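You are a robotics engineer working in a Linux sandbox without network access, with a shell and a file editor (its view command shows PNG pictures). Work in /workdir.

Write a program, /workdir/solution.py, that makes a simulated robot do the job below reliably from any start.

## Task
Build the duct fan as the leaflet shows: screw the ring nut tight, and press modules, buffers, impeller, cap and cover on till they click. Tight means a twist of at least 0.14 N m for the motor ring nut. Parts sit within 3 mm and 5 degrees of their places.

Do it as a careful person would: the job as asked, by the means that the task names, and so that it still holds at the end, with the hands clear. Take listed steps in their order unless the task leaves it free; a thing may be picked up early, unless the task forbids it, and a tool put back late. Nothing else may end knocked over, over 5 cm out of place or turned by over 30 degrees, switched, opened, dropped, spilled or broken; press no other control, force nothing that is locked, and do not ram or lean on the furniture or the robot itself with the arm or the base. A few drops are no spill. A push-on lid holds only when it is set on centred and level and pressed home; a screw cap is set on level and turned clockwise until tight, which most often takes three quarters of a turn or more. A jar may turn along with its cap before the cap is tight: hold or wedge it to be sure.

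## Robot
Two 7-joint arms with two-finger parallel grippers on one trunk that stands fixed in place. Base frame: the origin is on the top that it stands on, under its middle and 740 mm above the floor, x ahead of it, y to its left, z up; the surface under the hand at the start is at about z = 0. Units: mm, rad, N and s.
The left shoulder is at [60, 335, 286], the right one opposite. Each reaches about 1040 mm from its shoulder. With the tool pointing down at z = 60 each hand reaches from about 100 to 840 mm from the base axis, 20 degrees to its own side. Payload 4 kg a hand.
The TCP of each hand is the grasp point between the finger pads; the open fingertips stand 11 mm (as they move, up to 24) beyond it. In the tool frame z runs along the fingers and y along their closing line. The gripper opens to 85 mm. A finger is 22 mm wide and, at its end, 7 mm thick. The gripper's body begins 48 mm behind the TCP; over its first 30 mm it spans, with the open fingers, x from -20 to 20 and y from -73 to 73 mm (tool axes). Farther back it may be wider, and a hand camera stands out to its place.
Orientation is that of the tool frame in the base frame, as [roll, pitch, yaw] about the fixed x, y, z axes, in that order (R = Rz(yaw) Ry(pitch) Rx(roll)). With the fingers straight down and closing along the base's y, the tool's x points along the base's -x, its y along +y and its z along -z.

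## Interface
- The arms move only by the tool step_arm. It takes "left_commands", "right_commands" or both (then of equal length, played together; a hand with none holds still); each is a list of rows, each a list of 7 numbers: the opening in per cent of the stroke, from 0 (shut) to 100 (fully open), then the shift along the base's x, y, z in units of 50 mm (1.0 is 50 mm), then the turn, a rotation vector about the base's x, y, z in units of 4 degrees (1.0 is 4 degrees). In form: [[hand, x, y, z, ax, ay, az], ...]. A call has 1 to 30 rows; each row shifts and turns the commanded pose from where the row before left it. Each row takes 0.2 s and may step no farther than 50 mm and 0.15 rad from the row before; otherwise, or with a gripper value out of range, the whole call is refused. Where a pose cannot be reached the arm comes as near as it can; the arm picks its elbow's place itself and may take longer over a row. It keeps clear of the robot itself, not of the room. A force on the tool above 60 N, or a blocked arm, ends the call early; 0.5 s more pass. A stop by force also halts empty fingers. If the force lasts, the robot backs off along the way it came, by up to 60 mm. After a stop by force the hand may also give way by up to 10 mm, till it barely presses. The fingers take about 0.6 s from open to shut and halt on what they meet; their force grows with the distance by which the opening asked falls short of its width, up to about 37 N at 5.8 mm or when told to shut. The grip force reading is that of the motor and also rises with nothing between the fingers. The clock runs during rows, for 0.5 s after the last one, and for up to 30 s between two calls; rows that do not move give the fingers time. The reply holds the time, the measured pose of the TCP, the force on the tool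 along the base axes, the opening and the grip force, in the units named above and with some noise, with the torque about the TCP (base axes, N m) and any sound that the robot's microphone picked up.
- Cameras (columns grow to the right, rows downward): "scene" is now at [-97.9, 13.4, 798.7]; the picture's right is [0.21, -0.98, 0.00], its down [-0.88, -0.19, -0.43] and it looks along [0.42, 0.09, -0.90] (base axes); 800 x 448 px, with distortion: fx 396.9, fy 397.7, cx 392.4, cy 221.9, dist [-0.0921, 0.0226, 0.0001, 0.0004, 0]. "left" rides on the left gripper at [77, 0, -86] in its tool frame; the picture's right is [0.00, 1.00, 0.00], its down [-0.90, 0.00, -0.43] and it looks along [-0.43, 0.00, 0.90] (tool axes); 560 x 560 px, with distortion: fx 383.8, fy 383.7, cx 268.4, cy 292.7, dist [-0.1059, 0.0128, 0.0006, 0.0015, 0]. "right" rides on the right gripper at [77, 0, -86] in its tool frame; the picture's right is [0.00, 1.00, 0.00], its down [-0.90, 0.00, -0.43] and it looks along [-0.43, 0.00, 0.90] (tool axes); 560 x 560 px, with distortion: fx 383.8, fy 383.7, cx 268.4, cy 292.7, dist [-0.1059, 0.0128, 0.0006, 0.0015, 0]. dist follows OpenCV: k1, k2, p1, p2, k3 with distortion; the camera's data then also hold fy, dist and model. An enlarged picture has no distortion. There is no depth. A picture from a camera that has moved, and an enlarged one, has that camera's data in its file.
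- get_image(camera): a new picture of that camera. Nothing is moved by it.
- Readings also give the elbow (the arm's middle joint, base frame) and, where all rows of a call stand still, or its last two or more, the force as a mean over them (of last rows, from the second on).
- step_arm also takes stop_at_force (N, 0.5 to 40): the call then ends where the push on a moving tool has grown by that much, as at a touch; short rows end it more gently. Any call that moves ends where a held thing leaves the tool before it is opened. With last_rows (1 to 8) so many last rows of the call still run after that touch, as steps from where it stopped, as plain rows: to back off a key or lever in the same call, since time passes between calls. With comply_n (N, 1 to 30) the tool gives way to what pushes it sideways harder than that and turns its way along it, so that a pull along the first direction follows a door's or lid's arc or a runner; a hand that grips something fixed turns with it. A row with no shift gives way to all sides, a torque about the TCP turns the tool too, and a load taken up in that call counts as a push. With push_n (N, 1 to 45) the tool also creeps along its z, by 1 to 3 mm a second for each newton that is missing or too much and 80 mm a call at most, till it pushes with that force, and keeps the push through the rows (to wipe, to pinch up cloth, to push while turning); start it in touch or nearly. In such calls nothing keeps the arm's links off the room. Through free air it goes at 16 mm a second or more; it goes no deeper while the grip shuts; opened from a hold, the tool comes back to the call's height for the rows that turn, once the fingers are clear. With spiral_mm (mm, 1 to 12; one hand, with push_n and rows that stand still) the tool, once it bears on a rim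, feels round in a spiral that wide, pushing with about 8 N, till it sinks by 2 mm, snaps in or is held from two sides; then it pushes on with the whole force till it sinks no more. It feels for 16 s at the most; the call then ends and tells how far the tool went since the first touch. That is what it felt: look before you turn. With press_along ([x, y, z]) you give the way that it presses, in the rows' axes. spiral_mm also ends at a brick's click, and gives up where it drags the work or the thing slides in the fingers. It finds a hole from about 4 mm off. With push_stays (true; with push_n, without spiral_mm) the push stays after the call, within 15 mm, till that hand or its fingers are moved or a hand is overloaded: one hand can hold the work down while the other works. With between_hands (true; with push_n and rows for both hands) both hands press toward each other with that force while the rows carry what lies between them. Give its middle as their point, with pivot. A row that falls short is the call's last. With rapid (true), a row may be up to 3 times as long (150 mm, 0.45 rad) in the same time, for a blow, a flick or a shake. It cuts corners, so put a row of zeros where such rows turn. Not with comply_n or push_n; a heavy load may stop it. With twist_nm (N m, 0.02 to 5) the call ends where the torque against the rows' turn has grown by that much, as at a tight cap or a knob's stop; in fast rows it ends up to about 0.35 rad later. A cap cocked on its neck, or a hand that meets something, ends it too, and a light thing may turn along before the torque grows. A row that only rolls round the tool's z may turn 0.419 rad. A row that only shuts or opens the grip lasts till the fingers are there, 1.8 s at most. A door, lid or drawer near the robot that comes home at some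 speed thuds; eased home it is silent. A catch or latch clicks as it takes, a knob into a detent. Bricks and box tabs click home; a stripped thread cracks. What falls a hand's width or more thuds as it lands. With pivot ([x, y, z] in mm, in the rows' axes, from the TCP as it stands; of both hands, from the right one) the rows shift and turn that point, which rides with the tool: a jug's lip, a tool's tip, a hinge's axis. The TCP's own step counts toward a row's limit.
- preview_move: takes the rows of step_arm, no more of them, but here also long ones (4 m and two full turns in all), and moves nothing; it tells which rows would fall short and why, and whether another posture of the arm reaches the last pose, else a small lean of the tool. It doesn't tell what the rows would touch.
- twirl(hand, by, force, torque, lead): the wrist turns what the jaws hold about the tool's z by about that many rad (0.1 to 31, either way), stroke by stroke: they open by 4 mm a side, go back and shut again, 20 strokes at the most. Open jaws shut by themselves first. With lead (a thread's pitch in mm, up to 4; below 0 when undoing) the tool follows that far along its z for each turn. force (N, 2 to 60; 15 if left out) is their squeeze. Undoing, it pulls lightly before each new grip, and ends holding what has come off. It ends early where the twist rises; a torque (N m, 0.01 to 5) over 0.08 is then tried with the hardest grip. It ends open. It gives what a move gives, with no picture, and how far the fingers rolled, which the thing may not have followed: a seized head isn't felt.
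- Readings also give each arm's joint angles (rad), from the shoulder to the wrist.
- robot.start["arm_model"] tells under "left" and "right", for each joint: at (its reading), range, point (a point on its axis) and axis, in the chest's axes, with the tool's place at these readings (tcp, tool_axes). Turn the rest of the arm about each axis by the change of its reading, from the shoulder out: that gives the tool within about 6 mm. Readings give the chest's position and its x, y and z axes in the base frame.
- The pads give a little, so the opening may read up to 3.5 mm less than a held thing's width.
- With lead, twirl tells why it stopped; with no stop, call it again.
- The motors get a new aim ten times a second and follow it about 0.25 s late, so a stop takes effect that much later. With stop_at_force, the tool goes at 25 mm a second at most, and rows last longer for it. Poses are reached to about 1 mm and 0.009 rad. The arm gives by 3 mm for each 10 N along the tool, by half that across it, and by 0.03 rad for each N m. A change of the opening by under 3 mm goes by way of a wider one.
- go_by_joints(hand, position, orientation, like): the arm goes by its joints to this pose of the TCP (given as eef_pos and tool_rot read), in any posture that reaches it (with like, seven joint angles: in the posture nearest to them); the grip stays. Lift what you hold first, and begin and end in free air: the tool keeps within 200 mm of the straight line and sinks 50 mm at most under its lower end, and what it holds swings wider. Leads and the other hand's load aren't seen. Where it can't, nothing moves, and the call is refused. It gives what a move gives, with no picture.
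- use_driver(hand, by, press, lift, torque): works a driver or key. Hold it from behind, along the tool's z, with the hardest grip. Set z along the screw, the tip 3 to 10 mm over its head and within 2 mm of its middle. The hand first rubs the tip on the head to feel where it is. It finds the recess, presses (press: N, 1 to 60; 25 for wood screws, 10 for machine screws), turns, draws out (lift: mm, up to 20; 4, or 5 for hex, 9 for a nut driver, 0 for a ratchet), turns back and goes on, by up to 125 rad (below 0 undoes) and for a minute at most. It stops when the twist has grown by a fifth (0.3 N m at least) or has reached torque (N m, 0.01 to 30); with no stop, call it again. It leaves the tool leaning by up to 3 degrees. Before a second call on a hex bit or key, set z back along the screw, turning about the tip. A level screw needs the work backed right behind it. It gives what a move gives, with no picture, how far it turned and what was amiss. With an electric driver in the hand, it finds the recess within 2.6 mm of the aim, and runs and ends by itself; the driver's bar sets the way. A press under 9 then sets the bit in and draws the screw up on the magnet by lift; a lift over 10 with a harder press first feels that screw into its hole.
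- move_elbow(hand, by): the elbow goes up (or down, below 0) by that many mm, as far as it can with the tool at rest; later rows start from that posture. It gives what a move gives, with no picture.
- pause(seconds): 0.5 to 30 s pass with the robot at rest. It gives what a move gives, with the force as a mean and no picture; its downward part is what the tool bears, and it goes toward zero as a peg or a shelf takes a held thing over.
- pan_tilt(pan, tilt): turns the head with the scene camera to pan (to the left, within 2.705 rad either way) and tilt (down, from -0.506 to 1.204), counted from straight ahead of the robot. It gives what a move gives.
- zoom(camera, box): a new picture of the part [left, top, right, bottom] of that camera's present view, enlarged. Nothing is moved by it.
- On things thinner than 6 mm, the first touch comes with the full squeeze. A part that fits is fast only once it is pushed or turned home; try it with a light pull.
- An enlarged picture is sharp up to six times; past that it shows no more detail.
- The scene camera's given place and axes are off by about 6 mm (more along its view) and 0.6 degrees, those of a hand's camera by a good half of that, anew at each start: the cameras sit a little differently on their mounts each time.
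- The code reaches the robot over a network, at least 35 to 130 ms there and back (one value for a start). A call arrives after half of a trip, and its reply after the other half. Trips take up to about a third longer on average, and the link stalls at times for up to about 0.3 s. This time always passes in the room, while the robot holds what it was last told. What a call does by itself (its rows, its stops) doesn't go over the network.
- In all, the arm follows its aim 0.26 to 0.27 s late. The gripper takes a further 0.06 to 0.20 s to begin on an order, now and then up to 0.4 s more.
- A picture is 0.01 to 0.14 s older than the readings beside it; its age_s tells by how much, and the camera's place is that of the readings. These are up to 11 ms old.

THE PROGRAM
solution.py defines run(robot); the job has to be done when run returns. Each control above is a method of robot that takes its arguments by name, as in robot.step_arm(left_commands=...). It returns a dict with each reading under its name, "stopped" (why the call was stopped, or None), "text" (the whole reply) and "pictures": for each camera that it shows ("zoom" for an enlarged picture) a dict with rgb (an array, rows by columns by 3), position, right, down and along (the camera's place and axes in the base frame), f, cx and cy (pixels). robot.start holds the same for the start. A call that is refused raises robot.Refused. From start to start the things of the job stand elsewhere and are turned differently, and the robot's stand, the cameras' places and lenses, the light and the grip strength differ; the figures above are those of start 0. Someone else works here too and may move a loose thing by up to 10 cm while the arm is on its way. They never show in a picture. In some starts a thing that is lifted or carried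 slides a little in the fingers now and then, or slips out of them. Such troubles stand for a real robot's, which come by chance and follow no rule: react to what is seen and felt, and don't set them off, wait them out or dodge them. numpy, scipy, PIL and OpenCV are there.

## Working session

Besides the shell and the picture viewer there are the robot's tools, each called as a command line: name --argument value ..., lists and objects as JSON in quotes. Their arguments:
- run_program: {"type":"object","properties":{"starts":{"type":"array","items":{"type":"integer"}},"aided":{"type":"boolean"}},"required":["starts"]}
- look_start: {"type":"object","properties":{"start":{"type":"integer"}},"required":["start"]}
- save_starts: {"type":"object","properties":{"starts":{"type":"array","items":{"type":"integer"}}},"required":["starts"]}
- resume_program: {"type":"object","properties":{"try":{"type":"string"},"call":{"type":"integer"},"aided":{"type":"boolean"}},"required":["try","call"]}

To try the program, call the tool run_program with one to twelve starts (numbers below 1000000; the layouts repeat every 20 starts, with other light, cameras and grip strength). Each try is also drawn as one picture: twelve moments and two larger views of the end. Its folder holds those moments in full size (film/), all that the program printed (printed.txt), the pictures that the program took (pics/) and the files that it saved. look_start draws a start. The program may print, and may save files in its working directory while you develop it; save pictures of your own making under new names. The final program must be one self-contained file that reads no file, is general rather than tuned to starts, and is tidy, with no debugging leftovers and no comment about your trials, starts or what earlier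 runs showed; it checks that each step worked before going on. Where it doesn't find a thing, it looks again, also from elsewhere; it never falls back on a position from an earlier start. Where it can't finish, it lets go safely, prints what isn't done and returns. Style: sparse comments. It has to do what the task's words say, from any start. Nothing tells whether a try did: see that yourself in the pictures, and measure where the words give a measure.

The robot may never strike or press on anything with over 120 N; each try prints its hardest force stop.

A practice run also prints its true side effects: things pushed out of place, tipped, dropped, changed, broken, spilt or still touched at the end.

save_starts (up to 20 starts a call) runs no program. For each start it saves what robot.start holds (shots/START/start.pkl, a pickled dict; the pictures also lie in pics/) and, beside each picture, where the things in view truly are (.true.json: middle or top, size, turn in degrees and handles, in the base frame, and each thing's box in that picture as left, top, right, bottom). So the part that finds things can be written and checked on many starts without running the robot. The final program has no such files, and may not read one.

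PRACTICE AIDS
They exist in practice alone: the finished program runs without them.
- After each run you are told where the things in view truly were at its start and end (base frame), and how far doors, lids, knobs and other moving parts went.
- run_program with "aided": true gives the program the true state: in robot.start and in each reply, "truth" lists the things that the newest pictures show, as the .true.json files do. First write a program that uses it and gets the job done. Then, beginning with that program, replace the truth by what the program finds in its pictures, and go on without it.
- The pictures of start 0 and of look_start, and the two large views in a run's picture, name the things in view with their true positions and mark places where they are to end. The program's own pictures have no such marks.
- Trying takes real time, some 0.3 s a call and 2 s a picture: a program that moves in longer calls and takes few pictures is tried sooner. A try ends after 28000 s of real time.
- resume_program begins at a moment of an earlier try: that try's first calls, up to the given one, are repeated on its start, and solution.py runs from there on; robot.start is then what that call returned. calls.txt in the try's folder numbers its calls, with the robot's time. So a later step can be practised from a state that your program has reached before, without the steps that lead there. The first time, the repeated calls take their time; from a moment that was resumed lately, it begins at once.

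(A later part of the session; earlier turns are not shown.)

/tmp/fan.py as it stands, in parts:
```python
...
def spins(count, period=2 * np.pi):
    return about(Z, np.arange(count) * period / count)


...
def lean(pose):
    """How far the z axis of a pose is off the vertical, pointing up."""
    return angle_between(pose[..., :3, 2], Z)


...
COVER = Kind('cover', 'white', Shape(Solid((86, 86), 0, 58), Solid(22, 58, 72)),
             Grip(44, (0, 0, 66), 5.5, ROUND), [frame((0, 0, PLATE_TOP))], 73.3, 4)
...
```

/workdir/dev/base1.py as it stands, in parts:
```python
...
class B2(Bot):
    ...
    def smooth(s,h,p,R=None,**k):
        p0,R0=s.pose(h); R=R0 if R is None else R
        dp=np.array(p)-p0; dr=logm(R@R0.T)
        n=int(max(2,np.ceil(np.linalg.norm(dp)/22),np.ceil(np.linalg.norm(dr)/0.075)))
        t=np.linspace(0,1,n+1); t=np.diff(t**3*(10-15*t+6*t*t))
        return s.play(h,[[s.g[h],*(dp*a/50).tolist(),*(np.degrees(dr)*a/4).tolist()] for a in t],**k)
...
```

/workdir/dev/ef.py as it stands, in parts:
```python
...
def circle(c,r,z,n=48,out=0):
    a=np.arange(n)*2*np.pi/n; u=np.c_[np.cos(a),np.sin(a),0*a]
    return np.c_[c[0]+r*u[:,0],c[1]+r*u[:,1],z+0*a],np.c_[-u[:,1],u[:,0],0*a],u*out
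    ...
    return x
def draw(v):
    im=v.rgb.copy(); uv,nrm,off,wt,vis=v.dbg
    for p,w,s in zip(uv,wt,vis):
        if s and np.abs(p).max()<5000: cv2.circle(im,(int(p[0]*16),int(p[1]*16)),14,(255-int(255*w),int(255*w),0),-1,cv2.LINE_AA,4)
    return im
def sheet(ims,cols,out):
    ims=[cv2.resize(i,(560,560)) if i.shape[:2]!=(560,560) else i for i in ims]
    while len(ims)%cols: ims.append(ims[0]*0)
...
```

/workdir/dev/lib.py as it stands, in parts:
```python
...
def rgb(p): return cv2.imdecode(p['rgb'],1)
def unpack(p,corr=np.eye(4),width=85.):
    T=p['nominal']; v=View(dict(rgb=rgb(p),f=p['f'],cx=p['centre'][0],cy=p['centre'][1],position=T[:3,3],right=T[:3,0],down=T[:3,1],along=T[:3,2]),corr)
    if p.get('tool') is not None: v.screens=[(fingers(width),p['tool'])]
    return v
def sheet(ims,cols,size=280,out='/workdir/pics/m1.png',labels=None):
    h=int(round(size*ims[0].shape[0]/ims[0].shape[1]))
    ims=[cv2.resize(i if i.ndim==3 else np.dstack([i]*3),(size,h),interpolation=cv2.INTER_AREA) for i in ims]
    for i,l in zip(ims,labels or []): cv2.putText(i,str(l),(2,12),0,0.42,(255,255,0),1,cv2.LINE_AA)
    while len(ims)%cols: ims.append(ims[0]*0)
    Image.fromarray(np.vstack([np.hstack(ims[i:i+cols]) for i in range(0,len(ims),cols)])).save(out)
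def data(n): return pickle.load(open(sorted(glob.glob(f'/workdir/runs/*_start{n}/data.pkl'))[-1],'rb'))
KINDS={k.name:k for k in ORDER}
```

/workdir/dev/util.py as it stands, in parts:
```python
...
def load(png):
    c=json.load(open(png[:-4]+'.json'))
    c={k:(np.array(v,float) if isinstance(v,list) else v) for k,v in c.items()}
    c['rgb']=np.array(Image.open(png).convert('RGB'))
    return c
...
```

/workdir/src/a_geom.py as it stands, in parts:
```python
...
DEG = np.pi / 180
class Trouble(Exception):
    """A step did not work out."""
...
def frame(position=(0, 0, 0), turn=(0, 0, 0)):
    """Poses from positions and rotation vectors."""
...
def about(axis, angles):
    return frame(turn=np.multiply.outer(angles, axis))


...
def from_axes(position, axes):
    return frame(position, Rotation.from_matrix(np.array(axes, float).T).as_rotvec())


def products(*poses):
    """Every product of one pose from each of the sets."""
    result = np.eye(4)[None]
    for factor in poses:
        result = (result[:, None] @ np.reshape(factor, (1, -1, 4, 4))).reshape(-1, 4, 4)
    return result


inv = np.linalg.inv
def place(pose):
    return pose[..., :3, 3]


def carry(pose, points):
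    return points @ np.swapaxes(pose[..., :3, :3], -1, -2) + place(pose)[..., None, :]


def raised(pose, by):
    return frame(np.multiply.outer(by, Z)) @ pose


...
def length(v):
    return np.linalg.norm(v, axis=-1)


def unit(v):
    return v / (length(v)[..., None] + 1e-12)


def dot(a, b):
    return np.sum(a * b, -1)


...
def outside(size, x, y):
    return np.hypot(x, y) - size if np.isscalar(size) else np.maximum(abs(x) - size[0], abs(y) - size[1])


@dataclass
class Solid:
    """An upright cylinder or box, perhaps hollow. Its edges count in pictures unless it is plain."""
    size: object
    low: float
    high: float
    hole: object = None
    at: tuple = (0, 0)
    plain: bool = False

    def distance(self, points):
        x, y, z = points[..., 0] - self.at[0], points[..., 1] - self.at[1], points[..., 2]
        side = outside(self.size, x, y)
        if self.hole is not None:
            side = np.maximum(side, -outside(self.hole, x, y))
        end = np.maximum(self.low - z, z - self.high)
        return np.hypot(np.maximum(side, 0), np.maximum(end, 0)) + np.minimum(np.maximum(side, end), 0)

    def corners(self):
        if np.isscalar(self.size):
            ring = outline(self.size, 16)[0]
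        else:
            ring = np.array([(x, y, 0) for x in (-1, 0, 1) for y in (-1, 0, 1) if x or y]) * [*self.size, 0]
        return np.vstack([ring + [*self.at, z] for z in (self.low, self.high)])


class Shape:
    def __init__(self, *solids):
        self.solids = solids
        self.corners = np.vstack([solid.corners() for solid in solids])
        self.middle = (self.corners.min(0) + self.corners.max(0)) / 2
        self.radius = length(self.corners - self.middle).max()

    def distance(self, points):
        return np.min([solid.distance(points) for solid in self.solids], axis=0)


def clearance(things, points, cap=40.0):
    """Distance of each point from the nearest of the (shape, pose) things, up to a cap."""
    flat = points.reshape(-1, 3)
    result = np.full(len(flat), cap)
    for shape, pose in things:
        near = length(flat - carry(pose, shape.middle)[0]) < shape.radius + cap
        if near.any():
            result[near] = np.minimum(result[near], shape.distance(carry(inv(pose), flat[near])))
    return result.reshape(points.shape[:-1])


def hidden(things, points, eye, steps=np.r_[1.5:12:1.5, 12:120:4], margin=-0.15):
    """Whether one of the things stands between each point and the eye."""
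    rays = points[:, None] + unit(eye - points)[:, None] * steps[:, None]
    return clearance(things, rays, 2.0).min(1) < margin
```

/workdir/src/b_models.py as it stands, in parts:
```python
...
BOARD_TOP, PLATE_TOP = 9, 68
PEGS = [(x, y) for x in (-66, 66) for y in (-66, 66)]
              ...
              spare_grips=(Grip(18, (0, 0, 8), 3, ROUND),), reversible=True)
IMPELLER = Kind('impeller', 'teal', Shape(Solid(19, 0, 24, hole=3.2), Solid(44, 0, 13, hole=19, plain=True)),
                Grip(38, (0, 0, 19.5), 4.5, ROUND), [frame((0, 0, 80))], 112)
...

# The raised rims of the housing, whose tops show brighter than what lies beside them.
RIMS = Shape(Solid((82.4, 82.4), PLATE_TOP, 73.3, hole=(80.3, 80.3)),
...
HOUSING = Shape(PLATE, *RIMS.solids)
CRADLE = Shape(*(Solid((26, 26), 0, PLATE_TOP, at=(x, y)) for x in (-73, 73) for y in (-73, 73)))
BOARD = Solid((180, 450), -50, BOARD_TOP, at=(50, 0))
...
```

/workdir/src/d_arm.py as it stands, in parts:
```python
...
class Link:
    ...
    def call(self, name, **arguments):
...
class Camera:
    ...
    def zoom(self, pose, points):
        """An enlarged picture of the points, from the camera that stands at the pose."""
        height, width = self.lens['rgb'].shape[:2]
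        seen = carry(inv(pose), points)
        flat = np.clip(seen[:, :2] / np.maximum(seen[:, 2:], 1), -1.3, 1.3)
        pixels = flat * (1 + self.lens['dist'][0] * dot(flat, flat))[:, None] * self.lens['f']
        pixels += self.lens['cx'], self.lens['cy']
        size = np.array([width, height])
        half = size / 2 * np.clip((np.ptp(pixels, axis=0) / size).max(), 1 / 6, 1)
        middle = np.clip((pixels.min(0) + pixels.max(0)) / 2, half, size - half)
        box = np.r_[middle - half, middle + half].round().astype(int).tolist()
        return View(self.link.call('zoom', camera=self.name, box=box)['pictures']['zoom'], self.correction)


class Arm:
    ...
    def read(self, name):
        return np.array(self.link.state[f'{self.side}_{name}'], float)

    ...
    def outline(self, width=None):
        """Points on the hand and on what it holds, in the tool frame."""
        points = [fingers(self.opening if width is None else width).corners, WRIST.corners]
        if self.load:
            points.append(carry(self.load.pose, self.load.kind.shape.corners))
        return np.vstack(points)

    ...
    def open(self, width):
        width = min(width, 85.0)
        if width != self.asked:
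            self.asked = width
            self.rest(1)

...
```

View /workdir/pics/m1.png

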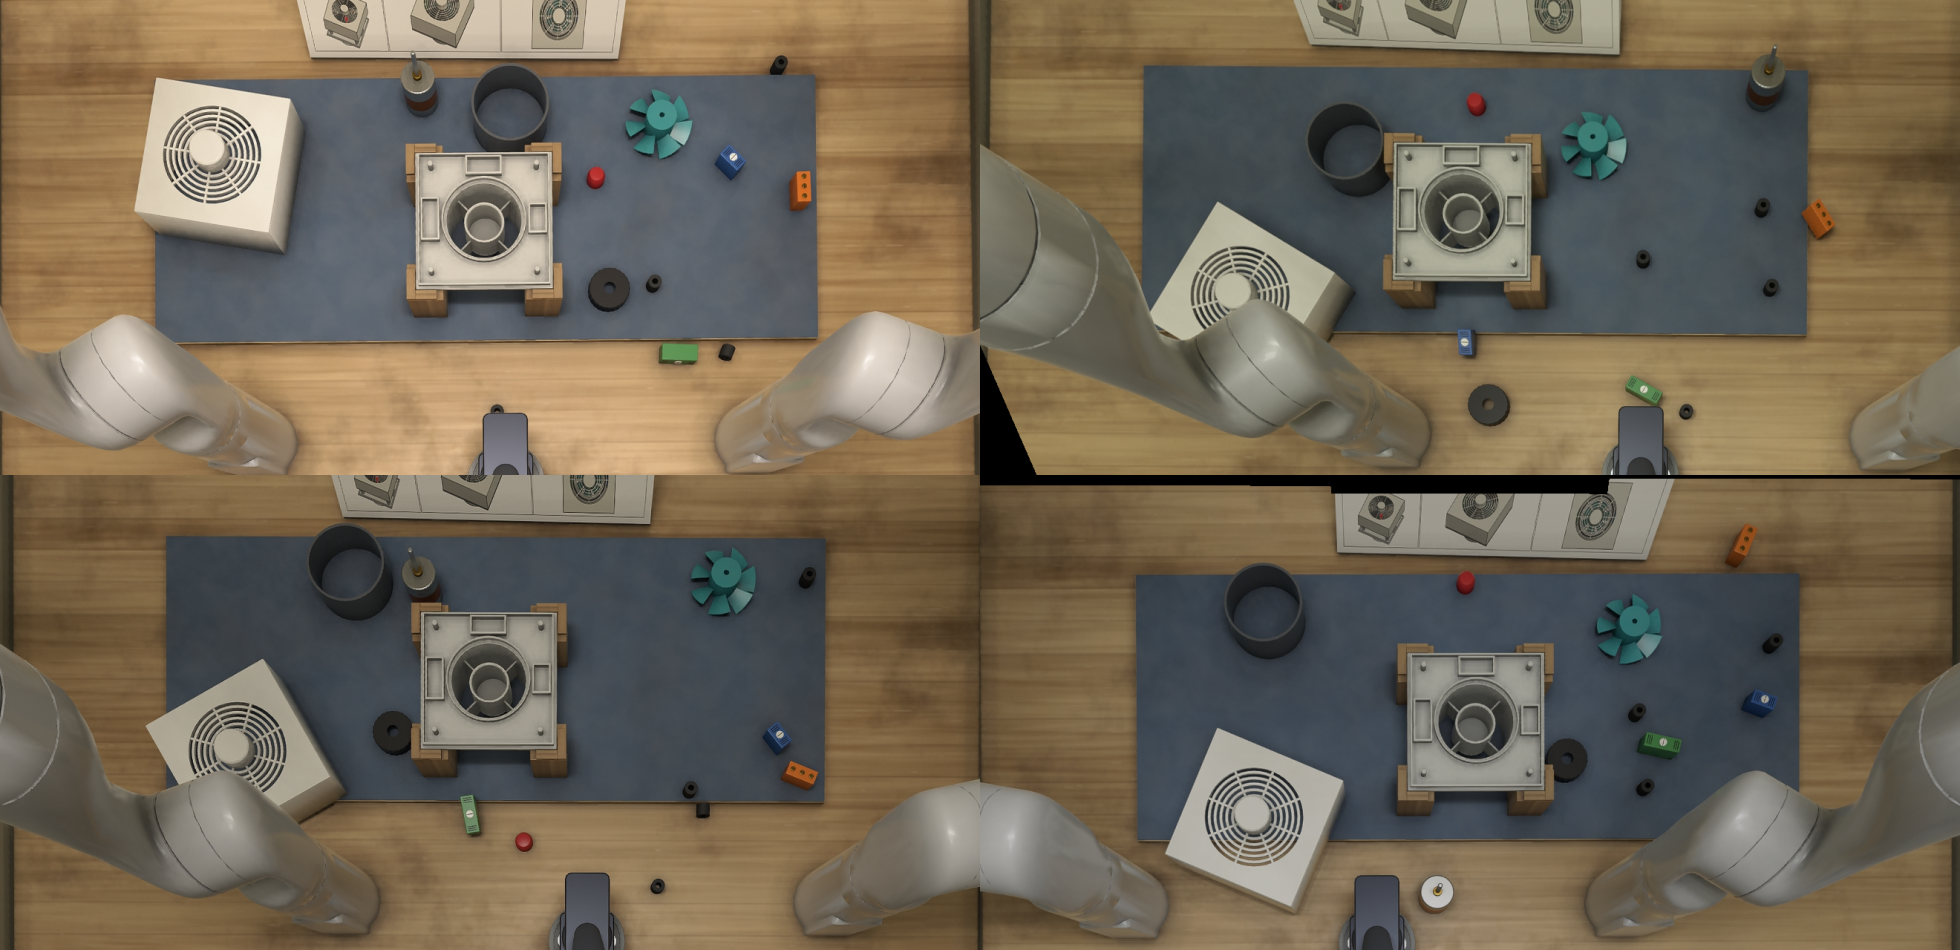

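```bash
cd /workdir; python3 - <<'E'
p='src/a_geom.py'; s=open(p).read()
a=s.index("@dataclass\nclass Solid"); b=s.index("def clearance")
s=s[:a]+'''@dataclass
class Solid:
    """An upright cylinder or box, perhaps hollow. It `shows` all its edges, only a bright top, or nothing."""
    size: object
    low: float
    high: float
    hole: object = None
    at: tuple = (0, 0)
    shows: str = 'all'

    def distance(self, points):
        x, y, z = points[..., 0] - self.at[0], points[..., 1] - self.at[1], points[..., 2]
        side = outside(self.size, x, y)
        if self.hole is not None:
            side = np.maximum(side, -outside(self.hole, x, y))
        end = np.maximum(self.low - z, z - self.high)
        return np.hypot(np.maximum(side, 0), np.maximum(end, 0)) + np.minimum(np.maximum(side, end), 0)

    def corners(self):
        if np.isscalar(self.size):
            ring = outline(self.size, 16)[0]
        else:
            ring = np.array([(x, y, 0) for x in (-1, 0, 1) for y in (-1, 0, 1) if x or y]) * [*self.size, 0]
        return np.vstack([ring + [*self.at, z] for z in (self.low, self.high)])

    def edges(self, eyes, step):
        """Yields points on the edges, their tangents, and the way to the darker side where that is known."""
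        if self.shows == 'nothing':
            return
        top = self.shows == 'top'
        for size, sign in (self.size, 1), (self.hole, -1):
            if size is not None:
                points, tangents, normals = outline(size, 4 * max(4, round(1.6 * np.mean(size) / step)))
                for z in [self.high] if top else [self.low, self.high]:
                    yield points + [*self.at, z], tangents, normals * sign * top
        if not top:
            if np.isscalar(self.size):
                way = eyes[:, :2] - self.at
                spread = np.arccos(np.minimum(1, self.size / length(way)))
                a = np.arctan2(way[:, 1], way[:, 0]) + np.outer([-1, 1], spread)
                feet = self.size * np.stack([np.cos(a), np.sin(a), 0 * a], -1)[:, :, None]
            else:
                feet = np.array([(x, y, 0) for x in (-1, 1) for y in (-1, 1)]) * [*self.size, 0]
            for foot in feet:
                yield foot + [*self.at, 0] + np.outer(np.arange(self.low + step / 2, self.high, step), Z), Z, 0 * Z


class Shape:
    def __init__(self, *solids, step=None):
        self.solids = solids
        self.corners = np.vstack([solid.corners() for solid in solids])
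        self.middle = (self.corners.min(0) + self.corners.max(0)) / 2
        self.radius = length(self.corners - self.middle).max()
        self.step = step or self.radius / 12

    def distance(self, points):
        return np.min([solid.distance(points) for solid in self.solids], axis=0)

    def edges(self, eyes):
        """The edges as seen from each of the eyes, and which of their points the shape does not hide."""
        pieces = [np.broadcast_arrays(*piece, eyes[:, None])[:3]
                  for solid in self.solids for piece in solid.edges(eyes, self.step)]
        points, tangents, darker = (np.concatenate(column, 1) for column in zip(*pieces))
        steps = np.geomspace(1, self.radius, 9)[:, None]
        rays = points[:, :, None] + unit(eyes[:, None] - points)[:, :, None] * steps
        return points, tangents, darker, self.distance(rays).min(2) > -0.08


'''+s[b:]
a=s.index("def hidden(")
s=s[:a]+'''def hidden(things, points, eye):
    """Whether one of the things is at each point or between it and the eye."""
    rays = points[:, None] + unit(eye - points)[:, None] * np.r_[0:12:2, 12:120:4][:, None]
    return clearance(things, rays, 1.0).min(1) < 0.4
'''
open(p,'w').write(s)
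p='src/b_models.py'; s=open(p).read()
s=s.replace("plain=True","shows='nothing'")
a=s.index("# The raised rims"); b=s.index("CRADLE =")
s=s[:a]+'''HOUSING = Shape(Solid((86, 86), 0, PLATE_TOP, hole=46.85, shows='nothing'),
                Solid((82.4, 82.4), PLATE_TOP, 73.3, (80.3, 80.3), shows='top'),
                Solid(52.97, PLATE_TOP, 72.5, 50.85, shows='top'),
                Solid(25.46, 0, 63.9, 22.13, shows='top'),
                Solid((11.77, 22.64), PLATE_TOP, 74.2, (9.33, 20.27), (67, 0), 'top'),
                Solid((18.54, 11.77), PLATE_TOP, 74.2, (16.29, 9.33), (0, -67), 'top'),
                Solid((26.53, 11.77), PLATE_TOP, 74.2, (24.28, 9.33), (0, 67), 'top'),
                *(Solid(3.15, PLATE_TOP, 78.7, at=peg, shows='top') for peg in PEGS), step=5)
'''+s[b:]
open(p,'w').write(s)
E
cat > src/c_vision.py <<'E'


# ---------------------------------------------------------------- pictures

def camera_pose(picture):
    return from_axes(picture['position'], [picture[axis] for axis in ('right', 'down', 'along')])


def ball(centre, radius):
    return centre + radius * np.vstack([outline(1.0, 8)[0], Z * 0.7, -Z * 0.7])


def sample(image, pixels):
    return cv2.remap(image, pixels.astype(np.float32), None, cv2.INTER_LINEAR, borderMode=cv2.BORDER_REPLICATE)


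class View:
    """A picture without distortion. The things in `screens` may hide what is looked at."""

    def __init__(self, rgb, pose, f, centre):
        self.rgb, self.pose, self.f, self.centre = rgb, pose, f, np.array(centre, float)
        self.log = np.log(rgb.astype(np.float32) + 14)
        self.screens = []
        self.smooth = lru_cache(None)(lambda sigma: cv2.GaussianBlur(self.log, (0, 0), sigma))

    @property
    def eye(self):
        return place(self.pose)

    def project(self, points):
        seen = (points - self.eye) @ self.pose[:3, :3]
        return self.centre + self.f * seen[..., :2] / seen[..., 2:]

    def ray(self, pixels):
        flat = (pixels - self.centre) / self.f
        return unit(flat @ self.pose[:3, :2].T + self.pose[:3, 2])

    def at_height(self, pixels, z):
        ray = self.ray(pixels)
        return self.eye + ray * ((z - self.eye[2]) / ray[..., 2])[..., None]

    def scale(self, point):
        """Pixels per mm at a point."""
        return self.f / dot(point - self.eye, self.pose[:3, 2])

    def holds(self, pixels):
        return ((pixels > 3) & (pixels < np.array(self.rgb.shape[1::-1]) - 4)).all(-1)

    def edges(self, shape, poses):
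        """For each pose: edge points, their pixels, the normals there, the side that is darker, and what is in sight."""
        points, tangents, darker, shown = shape.edges(carry(inv(poses), self.eye[None])[:, 0])
        pixels = self.project(carry(poses, points))
        normals = unit(self.project(carry(poses, points + 0.1 * tangents)) - pixels)[..., ::-1] * [1, -1]
        polarity = np.sign(dot(self.project(carry(poses, points + 0.1 * darker)) - pixels, normals))
        return points, pixels, normals, polarity, shown

    def match(self, shape, poses, reach, grain=None):
        """How well the edges of each pose show in the picture when shifted by up to `reach` mm.

        Gives the scores by shift, and the shifts in pixels.
        """
        grain = grain or shape.radius / 22
        pitch = max(1.0, grain * self.scale(carry(poses[0], shape.middle)[0]))
        _, pixels, normals, polarity, shown = self.edges(shape, poses)
        shown &= self.holds(pixels)
        span = int(np.ceil(reach * self.scale(carry(poses[0], shape.middle)[0]) / pitch))
        low = pixels.min((0, 1)) - (span + 2) * pitch
        cells = np.round((pixels - low) / pitch).astype(int)
        grid = low + pitch * np.stack(np.meshgrid(*map(np.arange, cells.max((0, 1)) + span + 3)), -1)
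        image = sample(self.smooth(round(max(0.6, 0.55 * pitch), 1)), grid)
        down, right = np.gradient(image, axis=(0, 1))
        responses = []
        for a in np.arange(12) * np.pi / 12:
            across, along = right * np.cos(a) + down * np.sin(a), down * np.cos(a) - right * np.sin(a)
            strength = np.maximum(length(across) - 1.5 * length(along), 0) * self.holds(grid)
            strength = (strength / (strength + 0.06)).astype(np.float32)
            responses.append([strength, strength * (across.sum(2) < 0), strength * (across.sum(2) > 0)])
        responses = np.array([[cv2.GaussianBlur(r, (0, 0), 0.8) for r in trio] for trio in responses])
        windows = np.lib.stride_tricks.sliding_window_view(responses, (2 * span + 1,) * 2, axis=(2, 3))
        turn = np.round(np.arctan2(normals[..., 1], normals[..., 0]) * 12 / np.pi).astype(int) % 24
        sides = (polarity * np.where(turn < 12, 1, -1)).astype(int)
        scores = [(windows[t[s] % 12, side[s], c[s, 1] - span, c[s, 0] - span].sum(0) - 0.1 * s.sum()) / len(s)
                  for t, side, c, s in zip(turn, sides, cells, shown)]
        shifts = np.stack(np.meshgrid(*[np.arange(-span, span + 1) * pitch] * 2), -1)
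        return np.reshape(scores, (len(poses), -1)), shifts.reshape(-1, 2)

    def nearest_edges(self, pixels, normals, polarity, reach, sigma):
        """How far along each normal the picture has an edge, and how clear it is."""
        t = np.arange(-int(2 * reach / sigma) - 3, int(2 * reach / sigma) + 4) * sigma / 2
        lines = pixels[:, None] + t[:, None] * normals[:, None]
        aside = normals[:, None, ::-1] * [1, -1] * 2 * sigma
        profile = sum(sample(self.smooth(sigma), lines + k * aside) for k in (-1, 0, 1)) / 3
        slope, t = profile[:, 4:] - profile[:, :-4], t[2:-2]
        strength = length(slope) * (polarity[:, None] * slope.sum(2) <= 0)
        before, middle, after = strength[:, :-2], strength[:, 1:-1], strength[:, 2:]
        peaks = middle * ((middle >= before) & (middle > after))
        best = np.arange(len(pixels)), np.argmax(peaks / (peaks + 0.25) * np.exp(-(t[1:-1] / reach) ** 2), axis=1)
        vertex = (before - after)[best] / (2 * (before - 2 * middle + after)[best] - 1e-9)
        return t[1:-1][best[1]] + np.clip(vertex, -1, 1) * sigma / 2, peaks[best] ** 2 / (peaks[best] ** 2 + 0.07 ** 2)


@dataclass
class Fit:
    pose: np.ndarray
    support: float
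    evidence: float


FREE = np.array([20, 20, 20, 0.5, 0.5, 0.5])


def fit(shape, pose, views, reaches, slack=FREE, axes=np.eye(4)):
    """Moves the pose until the shape's edges lie on those in the views, sought within each reach in turn.

    `slack` is how far the pose is expected to shift and turn, along and about the given axes.
    """
    moved = np.zeros(6)
    free = [None] * len(views)
    for turn, reach in enumerate(reaches):
        middle = carry(pose, shape.middle)[0]
        normal_matrix, pull, agreement = np.diag(1 / np.square(slack)), -moved / np.square(slack), []
        for index, view in enumerate(views):
            points, pixels, normals, polarity, shown = (a[0] for a in view.edges(shape, pose[None]))
            points = carry(pose, points)
            if turn in (0, len(reaches) // 2):
                free[index] = ~hidden(view.screens, points, view.eye)
            use = shown & free[index] & view.holds(pixels)
            if use.sum() < 8:
                continue
            points, pixels, normals, scale = points[use], pixels[use], normals[use], view.scale(middle)
            sigma = round(max(0.8, 0.12 * scale, reach * scale / 10), 1)
            offset, clear = view.nearest_edges(pixels, normals, polarity[use], max(2.0, reach * scale), sigma)
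            weight = clear / (1 + (offset / max(0.8, 0.45 * reach * scale)) ** 2) ** 2
            rates = np.stack([dot(view.project(points + 0.01 * a) - pixels, normals) for a in np.eye(3)], -1) / 0.01
            rates = np.c_[rates @ axes[:3, :3], np.cross(points - middle, rates) @ axes[:3, :3]] / scale
            trust = weight / (0.5 + 0.5 * reach) ** 2
            normal_matrix += rates.T @ (rates * trust[:, None])
            pull += rates.T @ (trust * offset / scale)
            agreement.append(weight)
            view.dbg = pixels, weight  # DEV
        step = np.linalg.solve(normal_matrix, pull)
        moved += step
        pose = frame(middle + axes[:3, :3] @ step[:3], axes[:3, :3] @ step[3:]) @ frame(-middle) @ pose
    if len(agreement) < len(views):
        return Fit(pose, 0.0, -np.inf)
    return Fit(pose, min(a.mean() for a in agreement), sum((a - 0.3).sum() for a in agreement))


def crossing(views, pixels):
    """The point nearest to the rays through one pixel of each view."""
    across = [np.eye(3) - np.outer(ray, ray) for ray in map(View.ray, views, pixels)]
    return np.linalg.solve(sum(across), sum(a @ view.eye for a, view in zip(across, views)))


def search(shape, poses, views, reach, tries=6, slack=FREE, grain=None):
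    """Fits the shape from the most promising of the poses, each sought within `reach` mm; best fit first."""
    middles = carry(poses, shape.middle)[:, 0]
    scores, seen = 0, []
    for view in views:
        by_shift, shifts = view.match(shape, poses, reach, grain)
        scores = scores + by_shift.max(1)
        seen.append(view.project(middles) + shifts[by_shift.argmax(1)])
    size = grain or shape.radius / 22
    fits = []
    for index in np.argsort(-scores)[:tries]:
        pixels = [pixel[index] for pixel in seen]
        found = crossing(views, pixels) if len(views) > 1 else views[0].at_height(pixels[0], middles[index, 2])
        reaches = np.geomspace(3.5 * size, 0.6, 9)
        fits.append(fit(shape, frame(found - middles[index]) @ poses[index], views, reaches, slack))
    return sorted(fits, key=lambda f: -f.evidence)


def calibrate(views, housing):
    """From several views of the housing: the correction to the camera's mount, and the housing's pose."""
    starts = products(raised(housing, np.array([-10, -5, 0, 5, 10])), about(Z, np.array([-1, 0, 1]) * DEG))
    fits = [search(HOUSING, starts, [view], 16, 2, [5, 5, 5, 0.01, 0.01, 0.01], 0.6)[0] for view in views]
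    seen = [(view, f.pose) for view, f in zip(views, fits) if f.support > 0.4]
    if len(seen) < 3:
        raise Trouble('the housing is not seen clearly')
    marks = np.vstack([outline(80.0, 8)[0], 0 * Z]) + 72 * Z

    def unknowns(x):
        return frame(x[:3], x[3:6] / 1000), housing @ frame(x[6:9], Z * x[9] / 1000)

    def misfit(x):
        correction, pose = unknowns(x)
        errors = [view.project(carry(view.pose @ inv(view.pose @ correction) @ pose, marks))
                  - view.project(carry(found, marks)) for view, found in seen]
        return np.r_[np.ravel(errors), x[:6] / 15, x[8] / 1.5]

    solution = least_squares(misfit, np.zeros(10), loss='soft_l1')
    calibrate.dbg = solution, fits  # DEV
    return unknowns(solution.x)
E
python3 - <<'E'
p='/workdir/src/d_arm.py'; s=open(p).read()
s=s.replace("""        return View(self.link.call('zoom', camera=self.name, box=box)['pictures']['zoom'], self.correction)
""","""        picture = self.link.call('zoom', camera=self.name, box=box)['pictures']['zoom']
        return View(picture['rgb'], camera_pose(picture) @ self.correction, picture['f'], (picture['cx'], picture['cy']))
""")
open(p,'w').write(s)
p='/workdir/dev/lib.py'; s=open(p).read()
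a=s.index("    T=p['nominal']"); b=s.index("    if p.get('tool')")
s=s[:a]+"    v=View(rgb(p),p['nominal']@corr,p['f'],p['centre'])\n"+s[b:]
s+='''
def draw(v):
    im=v.rgb.copy()
    for p,w in zip(*getattr(v,'dbg',([],[]))): cv2.circle(im,(int(p[0]*16),int(p[1]*16)),32,(255-int(255*w),int(255*w),0),-1,cv2.LINE_AA,4)
    return im
def housing_of(d): return frame((*[t for t in d['truth'] if t['name']=='fan housing'][0]['centre'][:2],0))
'''
open(p,'w').write(s)
E
cat > dev/tcal.py <<'E'
import sys; sys.path.insert(0,'/workdir/dev')
from lib import *
out={}; ims=[]
for n in map(int,sys.argv[1:]):
    d=data(n)
    for h in d['cal']:
        vs=[unpack(p) for p in d['cal'][h]]; t=time.time()
        C,H=calibrate(vs,housing_of(d)@frame((3,-2,0))); s,f=calibrate.dbg; out[n,h]=C,H
        print(n,h,s.x[:6],place(H),s.x[9].round(1),'sup',np.array([k.support for k in f]),'rms px',np.sqrt(np.mean(s.fun[:-7]**2)).round(2),round(time.time()-t,1))
        ims+=[draw(v) for v in vs]
pickle.dump(out,open('/workdir/dev/cals.pkl','wb')); sheet(ims[:8],4,480)
E
export OMP_NUM_THREADS=1; python3 dev/tcal.py 21 23 28 35
```

```text
21 left [ 1.49  1.32  5.74  1.23  1.   -2.69] [324.72  24.93  -0.8 ] -0.7 sup [0.6  0.62 0.62 0.55] rms px 0.2 3.7
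21 right [ 4.04 -4.6  -4.1  -0.81  2.02 -4.68] [325.38  25.38   0.03] 1.9 sup [0.6  0.63 0.59 0.64] rms px 0.17 3.0
23 left [-0.33 -2.06 -0.09  4.13 -4.33  8.94] [325.   225.59  -1.06] -2.6 sup [0.59 0.6  0.62 0.64] rms px 0.21 2.9
23 right [ 2.   -1.38 -7.79  2.26 -0.25  2.78] [325.05 225.27  -0.58] 1.7 sup [0.61 0.58 0.62 0.64] rms px 0.23 2.8
28 left [ 2.34 -1.62  8.06  0.63 -1.27  7.31] [325.32 125.44  -1.64] -3.7 sup [0.56 0.6  0.59 0.61] rms px 0.16 2.5
28 right [ 1.02 -1.26  1.37 -2.45 -0.7   0.31] [325.59 124.66  -0.45] -0.9 sup [0.56 0.55 0.55 0.55] rms px 0.3 2.6
35 left [ 0.24 -1.62  8.64 -1.3  -0.28  5.08] [ 275.4  -124.56   -1.27] -1.2 sup [0.53 0.62 0.6  0.64] rms px 0.12 2.9
35 right [-2.41  1.63  4.41 -6.21 -4.55  0.52] [ 275.09 -124.98    0.21] -2.1 sup [0.56 0.6  0.46 0.63] rms px 0.28 3.2
```

```bash
cd /workdir; cat >> src/c_vision.py <<'E'


def postures(kind):
    """The ways a part may lie, in groups, the upright ones first."""
    if kind.folds:
        tips = frame(turn=np.array([0 * X, X, -X, Y, -Y]) * 17 * DEG)[:1 if kind is COVER else 5]
        groups = [products(spins(18, 2 * np.pi / kind.folds), tips)]
        if kind is not COVER:
            groups += [products(spins(18, np.pi), about(axis, angle))
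                       for axis, angle in ((X, np.pi / 2), (X, -np.pi / 2), (Y, np.pi / 2), (Y, -np.pi / 2), (X, np.pi))]
        return groups
    groups = [frame(turn=np.vstack([0 * X, outline(17 * DEG, 8)[0]])), products(spins(12, np.pi), about(Y, np.pi / 2))]
    if not kind.reversible:
        groups += [products(spins(12, np.pi), about(Y, -np.pi / 2)), about(X, [np.pi])]
    return groups


def resting(shape, poses, spot):
    """The poses, moved so that the shape's middle is over the spot and its lowest point level with it."""
    middles = carry(poses, shape.middle)[..., 0, :]
    lowest = carry(poses, shape.corners)[..., 2].min(-1)
    return frame(spot - middles * [1, 1, 0] - np.multiply.outer(lowest, Z)) @ poses


def recognise(kind, spot, views):
    """The best fit of a part that lies near the spot."""
    fits = [search(kind.shape, resting(kind.shape, group, spot), views, 14, 2 if index else 4)[0]
            for index, group in enumerate(postures(kind))]
    recognise.dbg = fits  # DEV
    return max(fits, key=lambda f: f.evidence)
E
cat > dev/tpart.py <<'E'
import sys; sys.path.insert(0,'/workdir/dev')
from lib import *
C=pickle.load(open('/workdir/dev/cals.pkl','rb')); ims=[]; rng=np.random.default_rng(0); res=[]
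for n in map(int,sys.argv[1:]):
    d=data(n)
    for name,pose,h,ps in d['parts']:
        k=KINDS[name]; vs=[unpack(p,C[n,h][0]) for p in ps]; t=time.time()
        tr=min(d['truth'],key=lambda t:length(np.array(t['centre'][:2])-pose[:2,3]))
        f=recognise(k,place(pose)+[*rng.uniform(-5,5,2),0],vs); ev=[int(a.evidence) for a in recognise.dbg]; t=time.time()-t
        fit(k.shape,f.pose,vs,[0.6]); ims+=[draw(v) for v in vs]; res.append((n,name,h,ps,f.pose))
        print(n,name[:8].ljust(8),np.round(carry(f.pose,k.shape.middle)[0]-tr['centre'],1),'tilt %.1f/%d'%(lean(f.pose)/DEG,tr['tilt']),'sup %.2f'%f.support,ev,'%.1fs'%t)
sheet(ims[:54],9,210); pickle.dump(res,open('/workdir/dev/fits.pkl','wb'))
E
export OMP_NUM_THREADS=1; python3 dev/tpart.py 21 23 28 35
```

```text
21 motor    [ 0.  -0.4 -2. ] tilt 0.3/0 sup 0.47 [92, -86, -60, -20] 1.2s
21 cover    [-0.1 -0.4 -2.3] tilt 0.1/0 sup 0.69 [66] 0.3s
21 rubber b [-0.3 -0.3 -1. ] tilt 0.3/0 sup 0.68 [110, -12] 0.5s
21 timer mo [ 1.3 -0.7 -1.8] tilt 90.2/90 sup 0.49 [1, 55, 53, -19, -19, 15] 1.5s
21 rubber b [-0.8 -0.9 -0.9] tilt 90.0/90 sup 0.58 [-20, 94] 0.8s
21 ring nut [ 0.2  0.3 -0.4] tilt 1.0/0 sup 0.41 [40, -37] 0.8s
21 rubber b [0.2 0.4 0.4] tilt 0.4/0 sup 0.63 [96, -5] 0.7s
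21 shaft ca [ 0.1  0.1 -1.5] tilt 0.5/0 sup 0.52 [96, -22, -14, 56] 1.1s
21 impeller [-1.   0.2  0.2] tilt 174.2/0 sup 0.34 [10, 1, -6, 11] 1.0s
21 humidity [ 0.4  0.3 -1.2] tilt 179.3/0 sup 0.40 [25, 0, 3, 2, -13, 31] 1.5s
21 terminal [ 0.2  0.3 -0.1] tilt 0.4/0 sup 0.42 [75, 22, -2, 38, 28, 60] 1.6s
21 rubber b [0.4 0.4 0.5] tilt 0.9/0 sup 0.59 [93, 9] 0.6s
21 air guid [0.2 0.5 0.1] tilt 0.2/0 sup 0.48 [86, -89] 0.8s
23 impeller [ 4.2  0.6 -0.8] tilt 15.9/0 sup 0.30 [1, -20, -16, -3] 1.3s
23 shaft ca [-0.1  0.7 -1.9] tilt 0.2/0 sup 0.49 [76, -13, -28, 41] 1.2s
23 air guid [ 0.4  1.2 -3.3] tilt 1.0/0 sup 0.16 [-38, -82] 0.6s
23 cover    [-0.4  0.6 -2.5] tilt 0.1/0 sup 0.56 [52] 0.4s
23 rubber b [ 0.6  1.1 -0.5] tilt 2.1/0 sup 0.42 [67, -20] 0.6s
23 humidity [ 0.4 -0.1 -0. ] tilt 21.3/20 sup 0.49 [45, -11, 0, 7, 17, 25] 1.3s
23 ring nut [-0.2  0.3 -1.3] tilt 0.2/0 sup 0.48 [53, -53] 0.6s
23 timer mo [-0.4 -0.2 -3. ] tilt 179.8/0 sup 0.58 [41, -1, -2, -4, 15, 60] 1.3s
23 rubber b [-0.7  0.3 -0.7] tilt 0.5/0 sup 0.72 [132, 0] 0.5s
23 rubber b [-0.2 -0.5 -1.3] tilt 1.0/0 sup 0.59 [91, -13] 0.5s
23 rubber b [ 0.5 -0.4 -0.2] tilt 0.3/0 sup 0.63 [109, 4] 0.6s
23 terminal [-0.2 -0.6 -1.3] tilt 19.7/20 sup 0.37 [56, -6, -10, -34, -43, 32] 2.4s
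23 motor    [ 0.4 -0.1 -0.5] tilt 0.3/0 sup 0.35 [72, -71, -78, -25] 1.4s
28 shaft ca [-0.2  0.8 -2.7] tilt 0.6/0 sup 0.42 [64, 8, -10, 19] 1.3s
28 timer mo [ 0.3  0.8 -1.4] tilt 13.4/12 sup 0.43 [35, -13, -1, -35, -34, 5] 1.6s
28 ring nut [-0.2  0.3 -1.8] tilt 3.1/0 sup 0.43 [41, -43] 0.8s
28 cover    [ 0.6  0.4 -2.6] tilt 0.3/0 sup 0.29 [32] 0.5s
28 air guid [ 2.2  0.5 -7.3] tilt 11.5/0 sup 0.16 [-60, -68] 0.9s
28 motor    [-0.1 -1.  -0.2] tilt 2.7/0 sup 0.24 [-15, -75, -70, -26] 1.5s
28 terminal [-2.2  1.1 -0.8] tilt 9.9/0 sup 0.36 [39, 15, -18, -13, -12, 26] 1.7s
28 rubber b [ 0.7 -0.6  0.1] tilt 1.2/0 sup 0.54 [77, 16] 0.7s
28 rubber b [ 0.2 -0.8  0.2] tilt 89.5/90 sup 0.44 [-1, 53] 0.5s
28 humidity [-0.3 -1.2 -2.1] tilt 179.1/0 sup 0.41 [19, 6, 0, -9, 2, 24] 1.3s
28 rubber b [ 0.2 -0.7 -0.2] tilt 1.1/0 sup 0.47 [64, -14] 0.5s
28 impeller [-1.8 -0.3 -1. ] tilt 7.3/0 sup 0.27 [2, -4, -11, 0] 0.7s
28 rubber b [ 0.2 -0.8 -0.6] tilt 0.3/0 sup 0.69 [124, -31] 0.5s
35 rubber b [-0.   0.2 -0.5] tilt 0.1/0 sup 0.59 [98, 6] 1.1s
35 cover    [ 0.4  0.5 -2.2] tilt 0.3/0 sup 0.44 [29] 0.7s
35 air guid [ 0.2  0.1 -1.2] tilt 0.4/0 sup 0.45 [66, -80] 1.3s
35 shaft ca [ 0.1 -0.6 -1.6] tilt 0.4/0 sup 0.52 [84, -24, -22, 56] 1.1s
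35 impeller [ 0.3 -0.7  2.2] tilt 5.8/0 sup 0.23 [6, -4, -8, 3] 0.7s
35 rubber b [-0.1 -0.3  0. ] tilt 0.1/0 sup 0.70 [123, -3] 0.6s
35 timer mo [-0.1 -0.4 -1.3] tilt 179.3/0 sup 0.45 [25, -10, 17, 3, -33, 26] 1.4s
35 ring nut [ 0.1 -0.5 -0.9] tilt 2.9/0 sup 0.38 [36, -37] 0.5s
35 humidity [-0.2 -0.3 -1.5] tilt 179.4/0 sup 0.54 [49, -15, 1, 10, -2, 55] 1.4s
35 rubber b [-0.2 -0.6 -0. ] tilt 0.3/0 sup 0.64 [112, -18] 0.7s
35 terminal [ 0.3 -0.7  0.5] tilt 0.8/0 sup 0.44 [53, -56, 21, -30, -31, 35] 1.8s
35 motor    [ 0.1 -0.1 -0.4] tilt 0.1/0 sup 0.55 [100, -72, -62, 0] 1.5s
```

View /workdir/pics/m1.png

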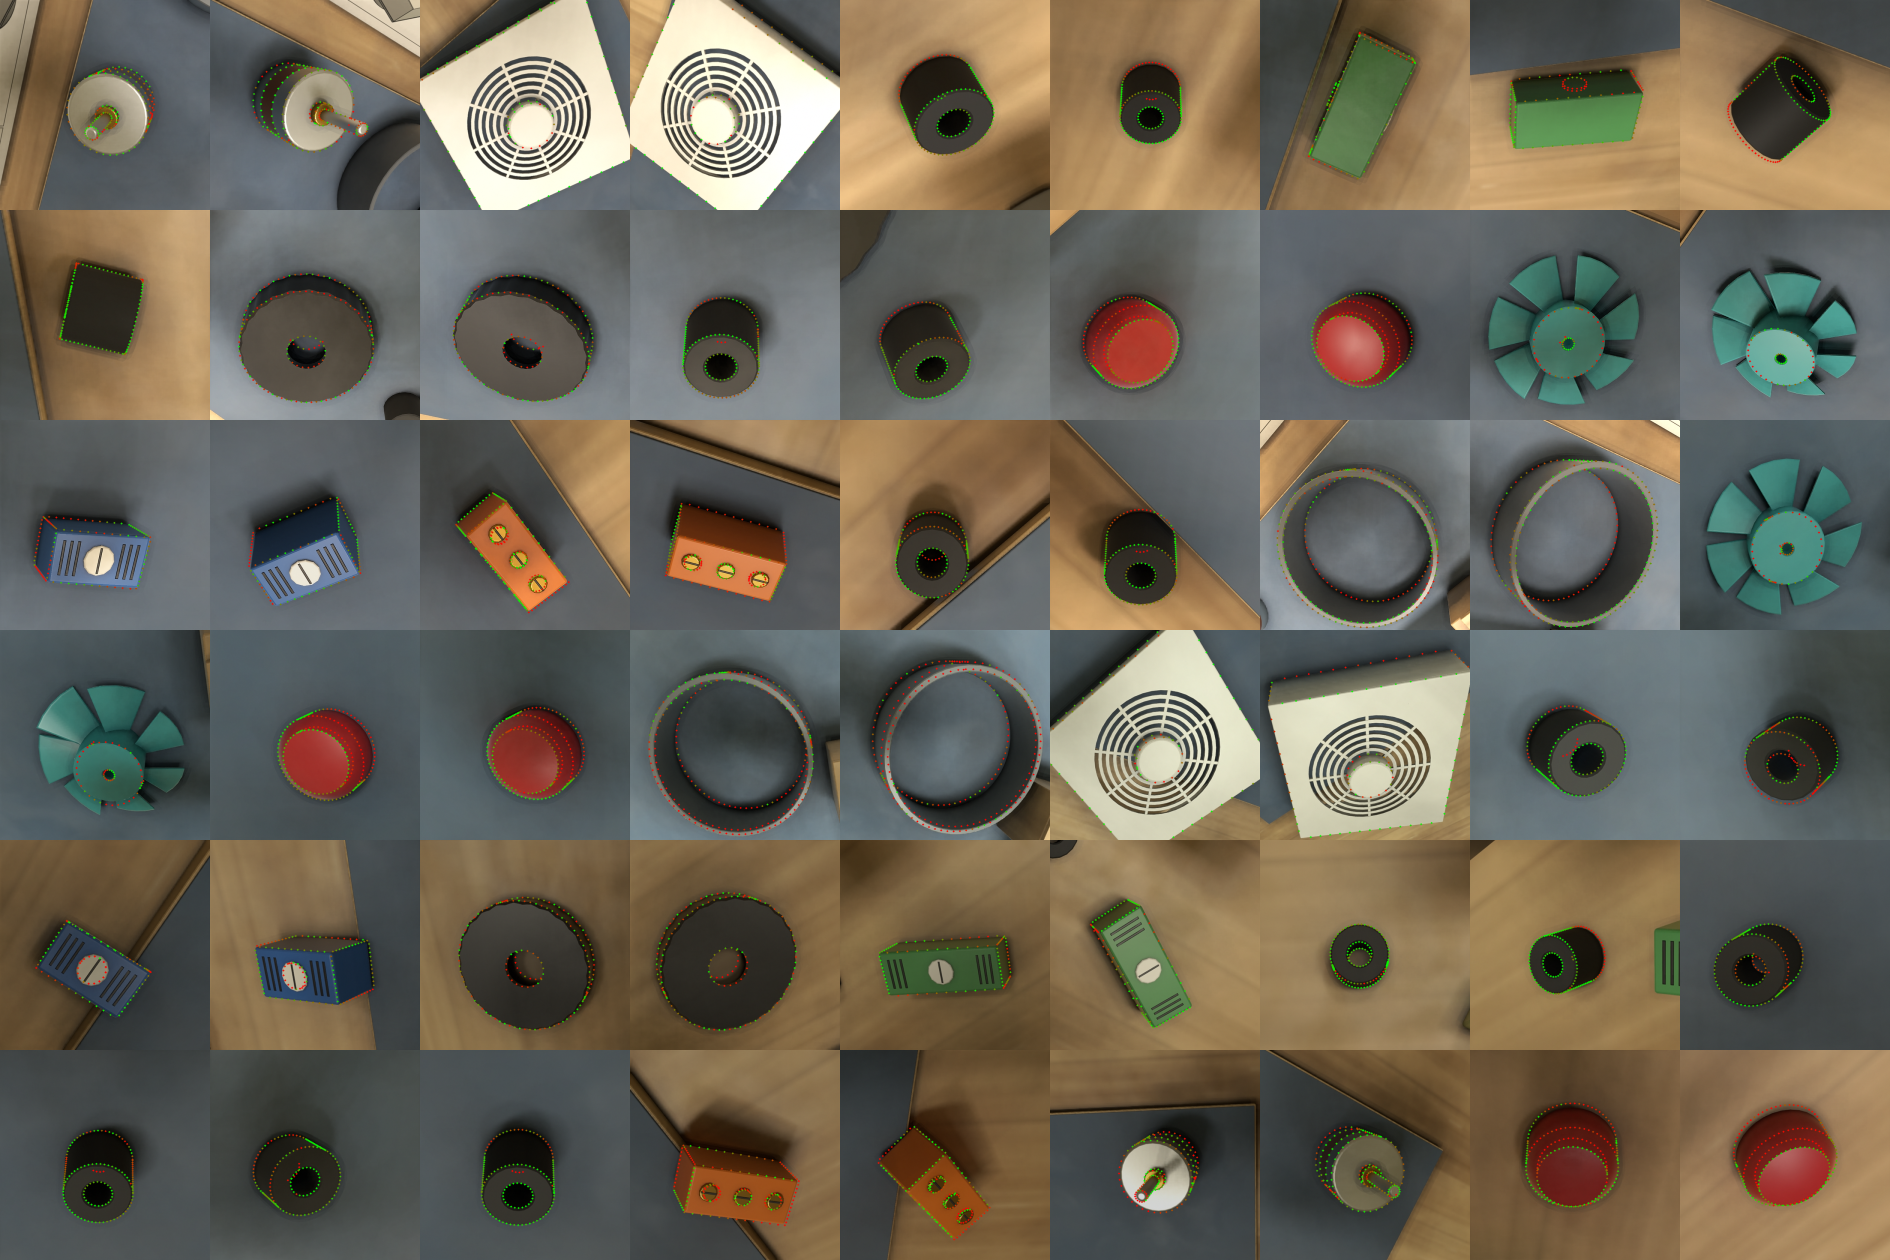

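```bash
cd /workdir; export OMP_NUM_THREADS=1; python3 - <<'E'
import sys; sys.path.insert(0,'dev')
from lib import *
F=pickle.load(open('dev/fits.pkl','rb')); C=pickle.load(open('dev/cals.pkl','rb'))
def top(n,name,i,z,half,yaw=None):
    _,_,h,ps,pose=[f for f in F if f[0]==n and f[1]==name][0]; v=unpack(ps[i],C[n,h][0])
    k=KINDS[name]; c=carry(pose,k.shape.middle)[0]; a=np.arctan2(pose[1,0],pose[0,0]); P=frame((c[0],c[1],9+place(C[n,h][1])[2]),Z*a)
    g=np.linspace(-half,half,560); G=np.stack(np.meshgrid(g,g,[z]),-1)[:,:,0]
    im=sample(v.rgb,v.project(carry(P,G.reshape(-1,3))).reshape(560,560,2))
    st=5 if half<40 else 10
    for t in np.arange(-100,101,st):
        x=int((t+half)/2/half*559); cv2.line(im,(x,274),(x,286),(255,255,0),1); cv2.line(im,(274,x),(286,x),(255,255,0),1)
    return im
ims=[top(23,'impeller',0,8,50),top(21,'impeller',1,24,50),top(35,'impeller',1,24,50),top(21,'shaft cap',1,16,20),top(21,'ring nut',0,13,35),top(35,'timer module',0,22,30),top(21,'humidity module',0,22,30),top(21,'terminal block',0,22,30),top(35,'cover',0,57,100),top(35,'motor',1,42,35),top(21,'air guide ring',1,38,60),top(35,'rubber buffer',0,16,15)]
sheet(ims,4,470)
E
```

```text
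(no output)
```

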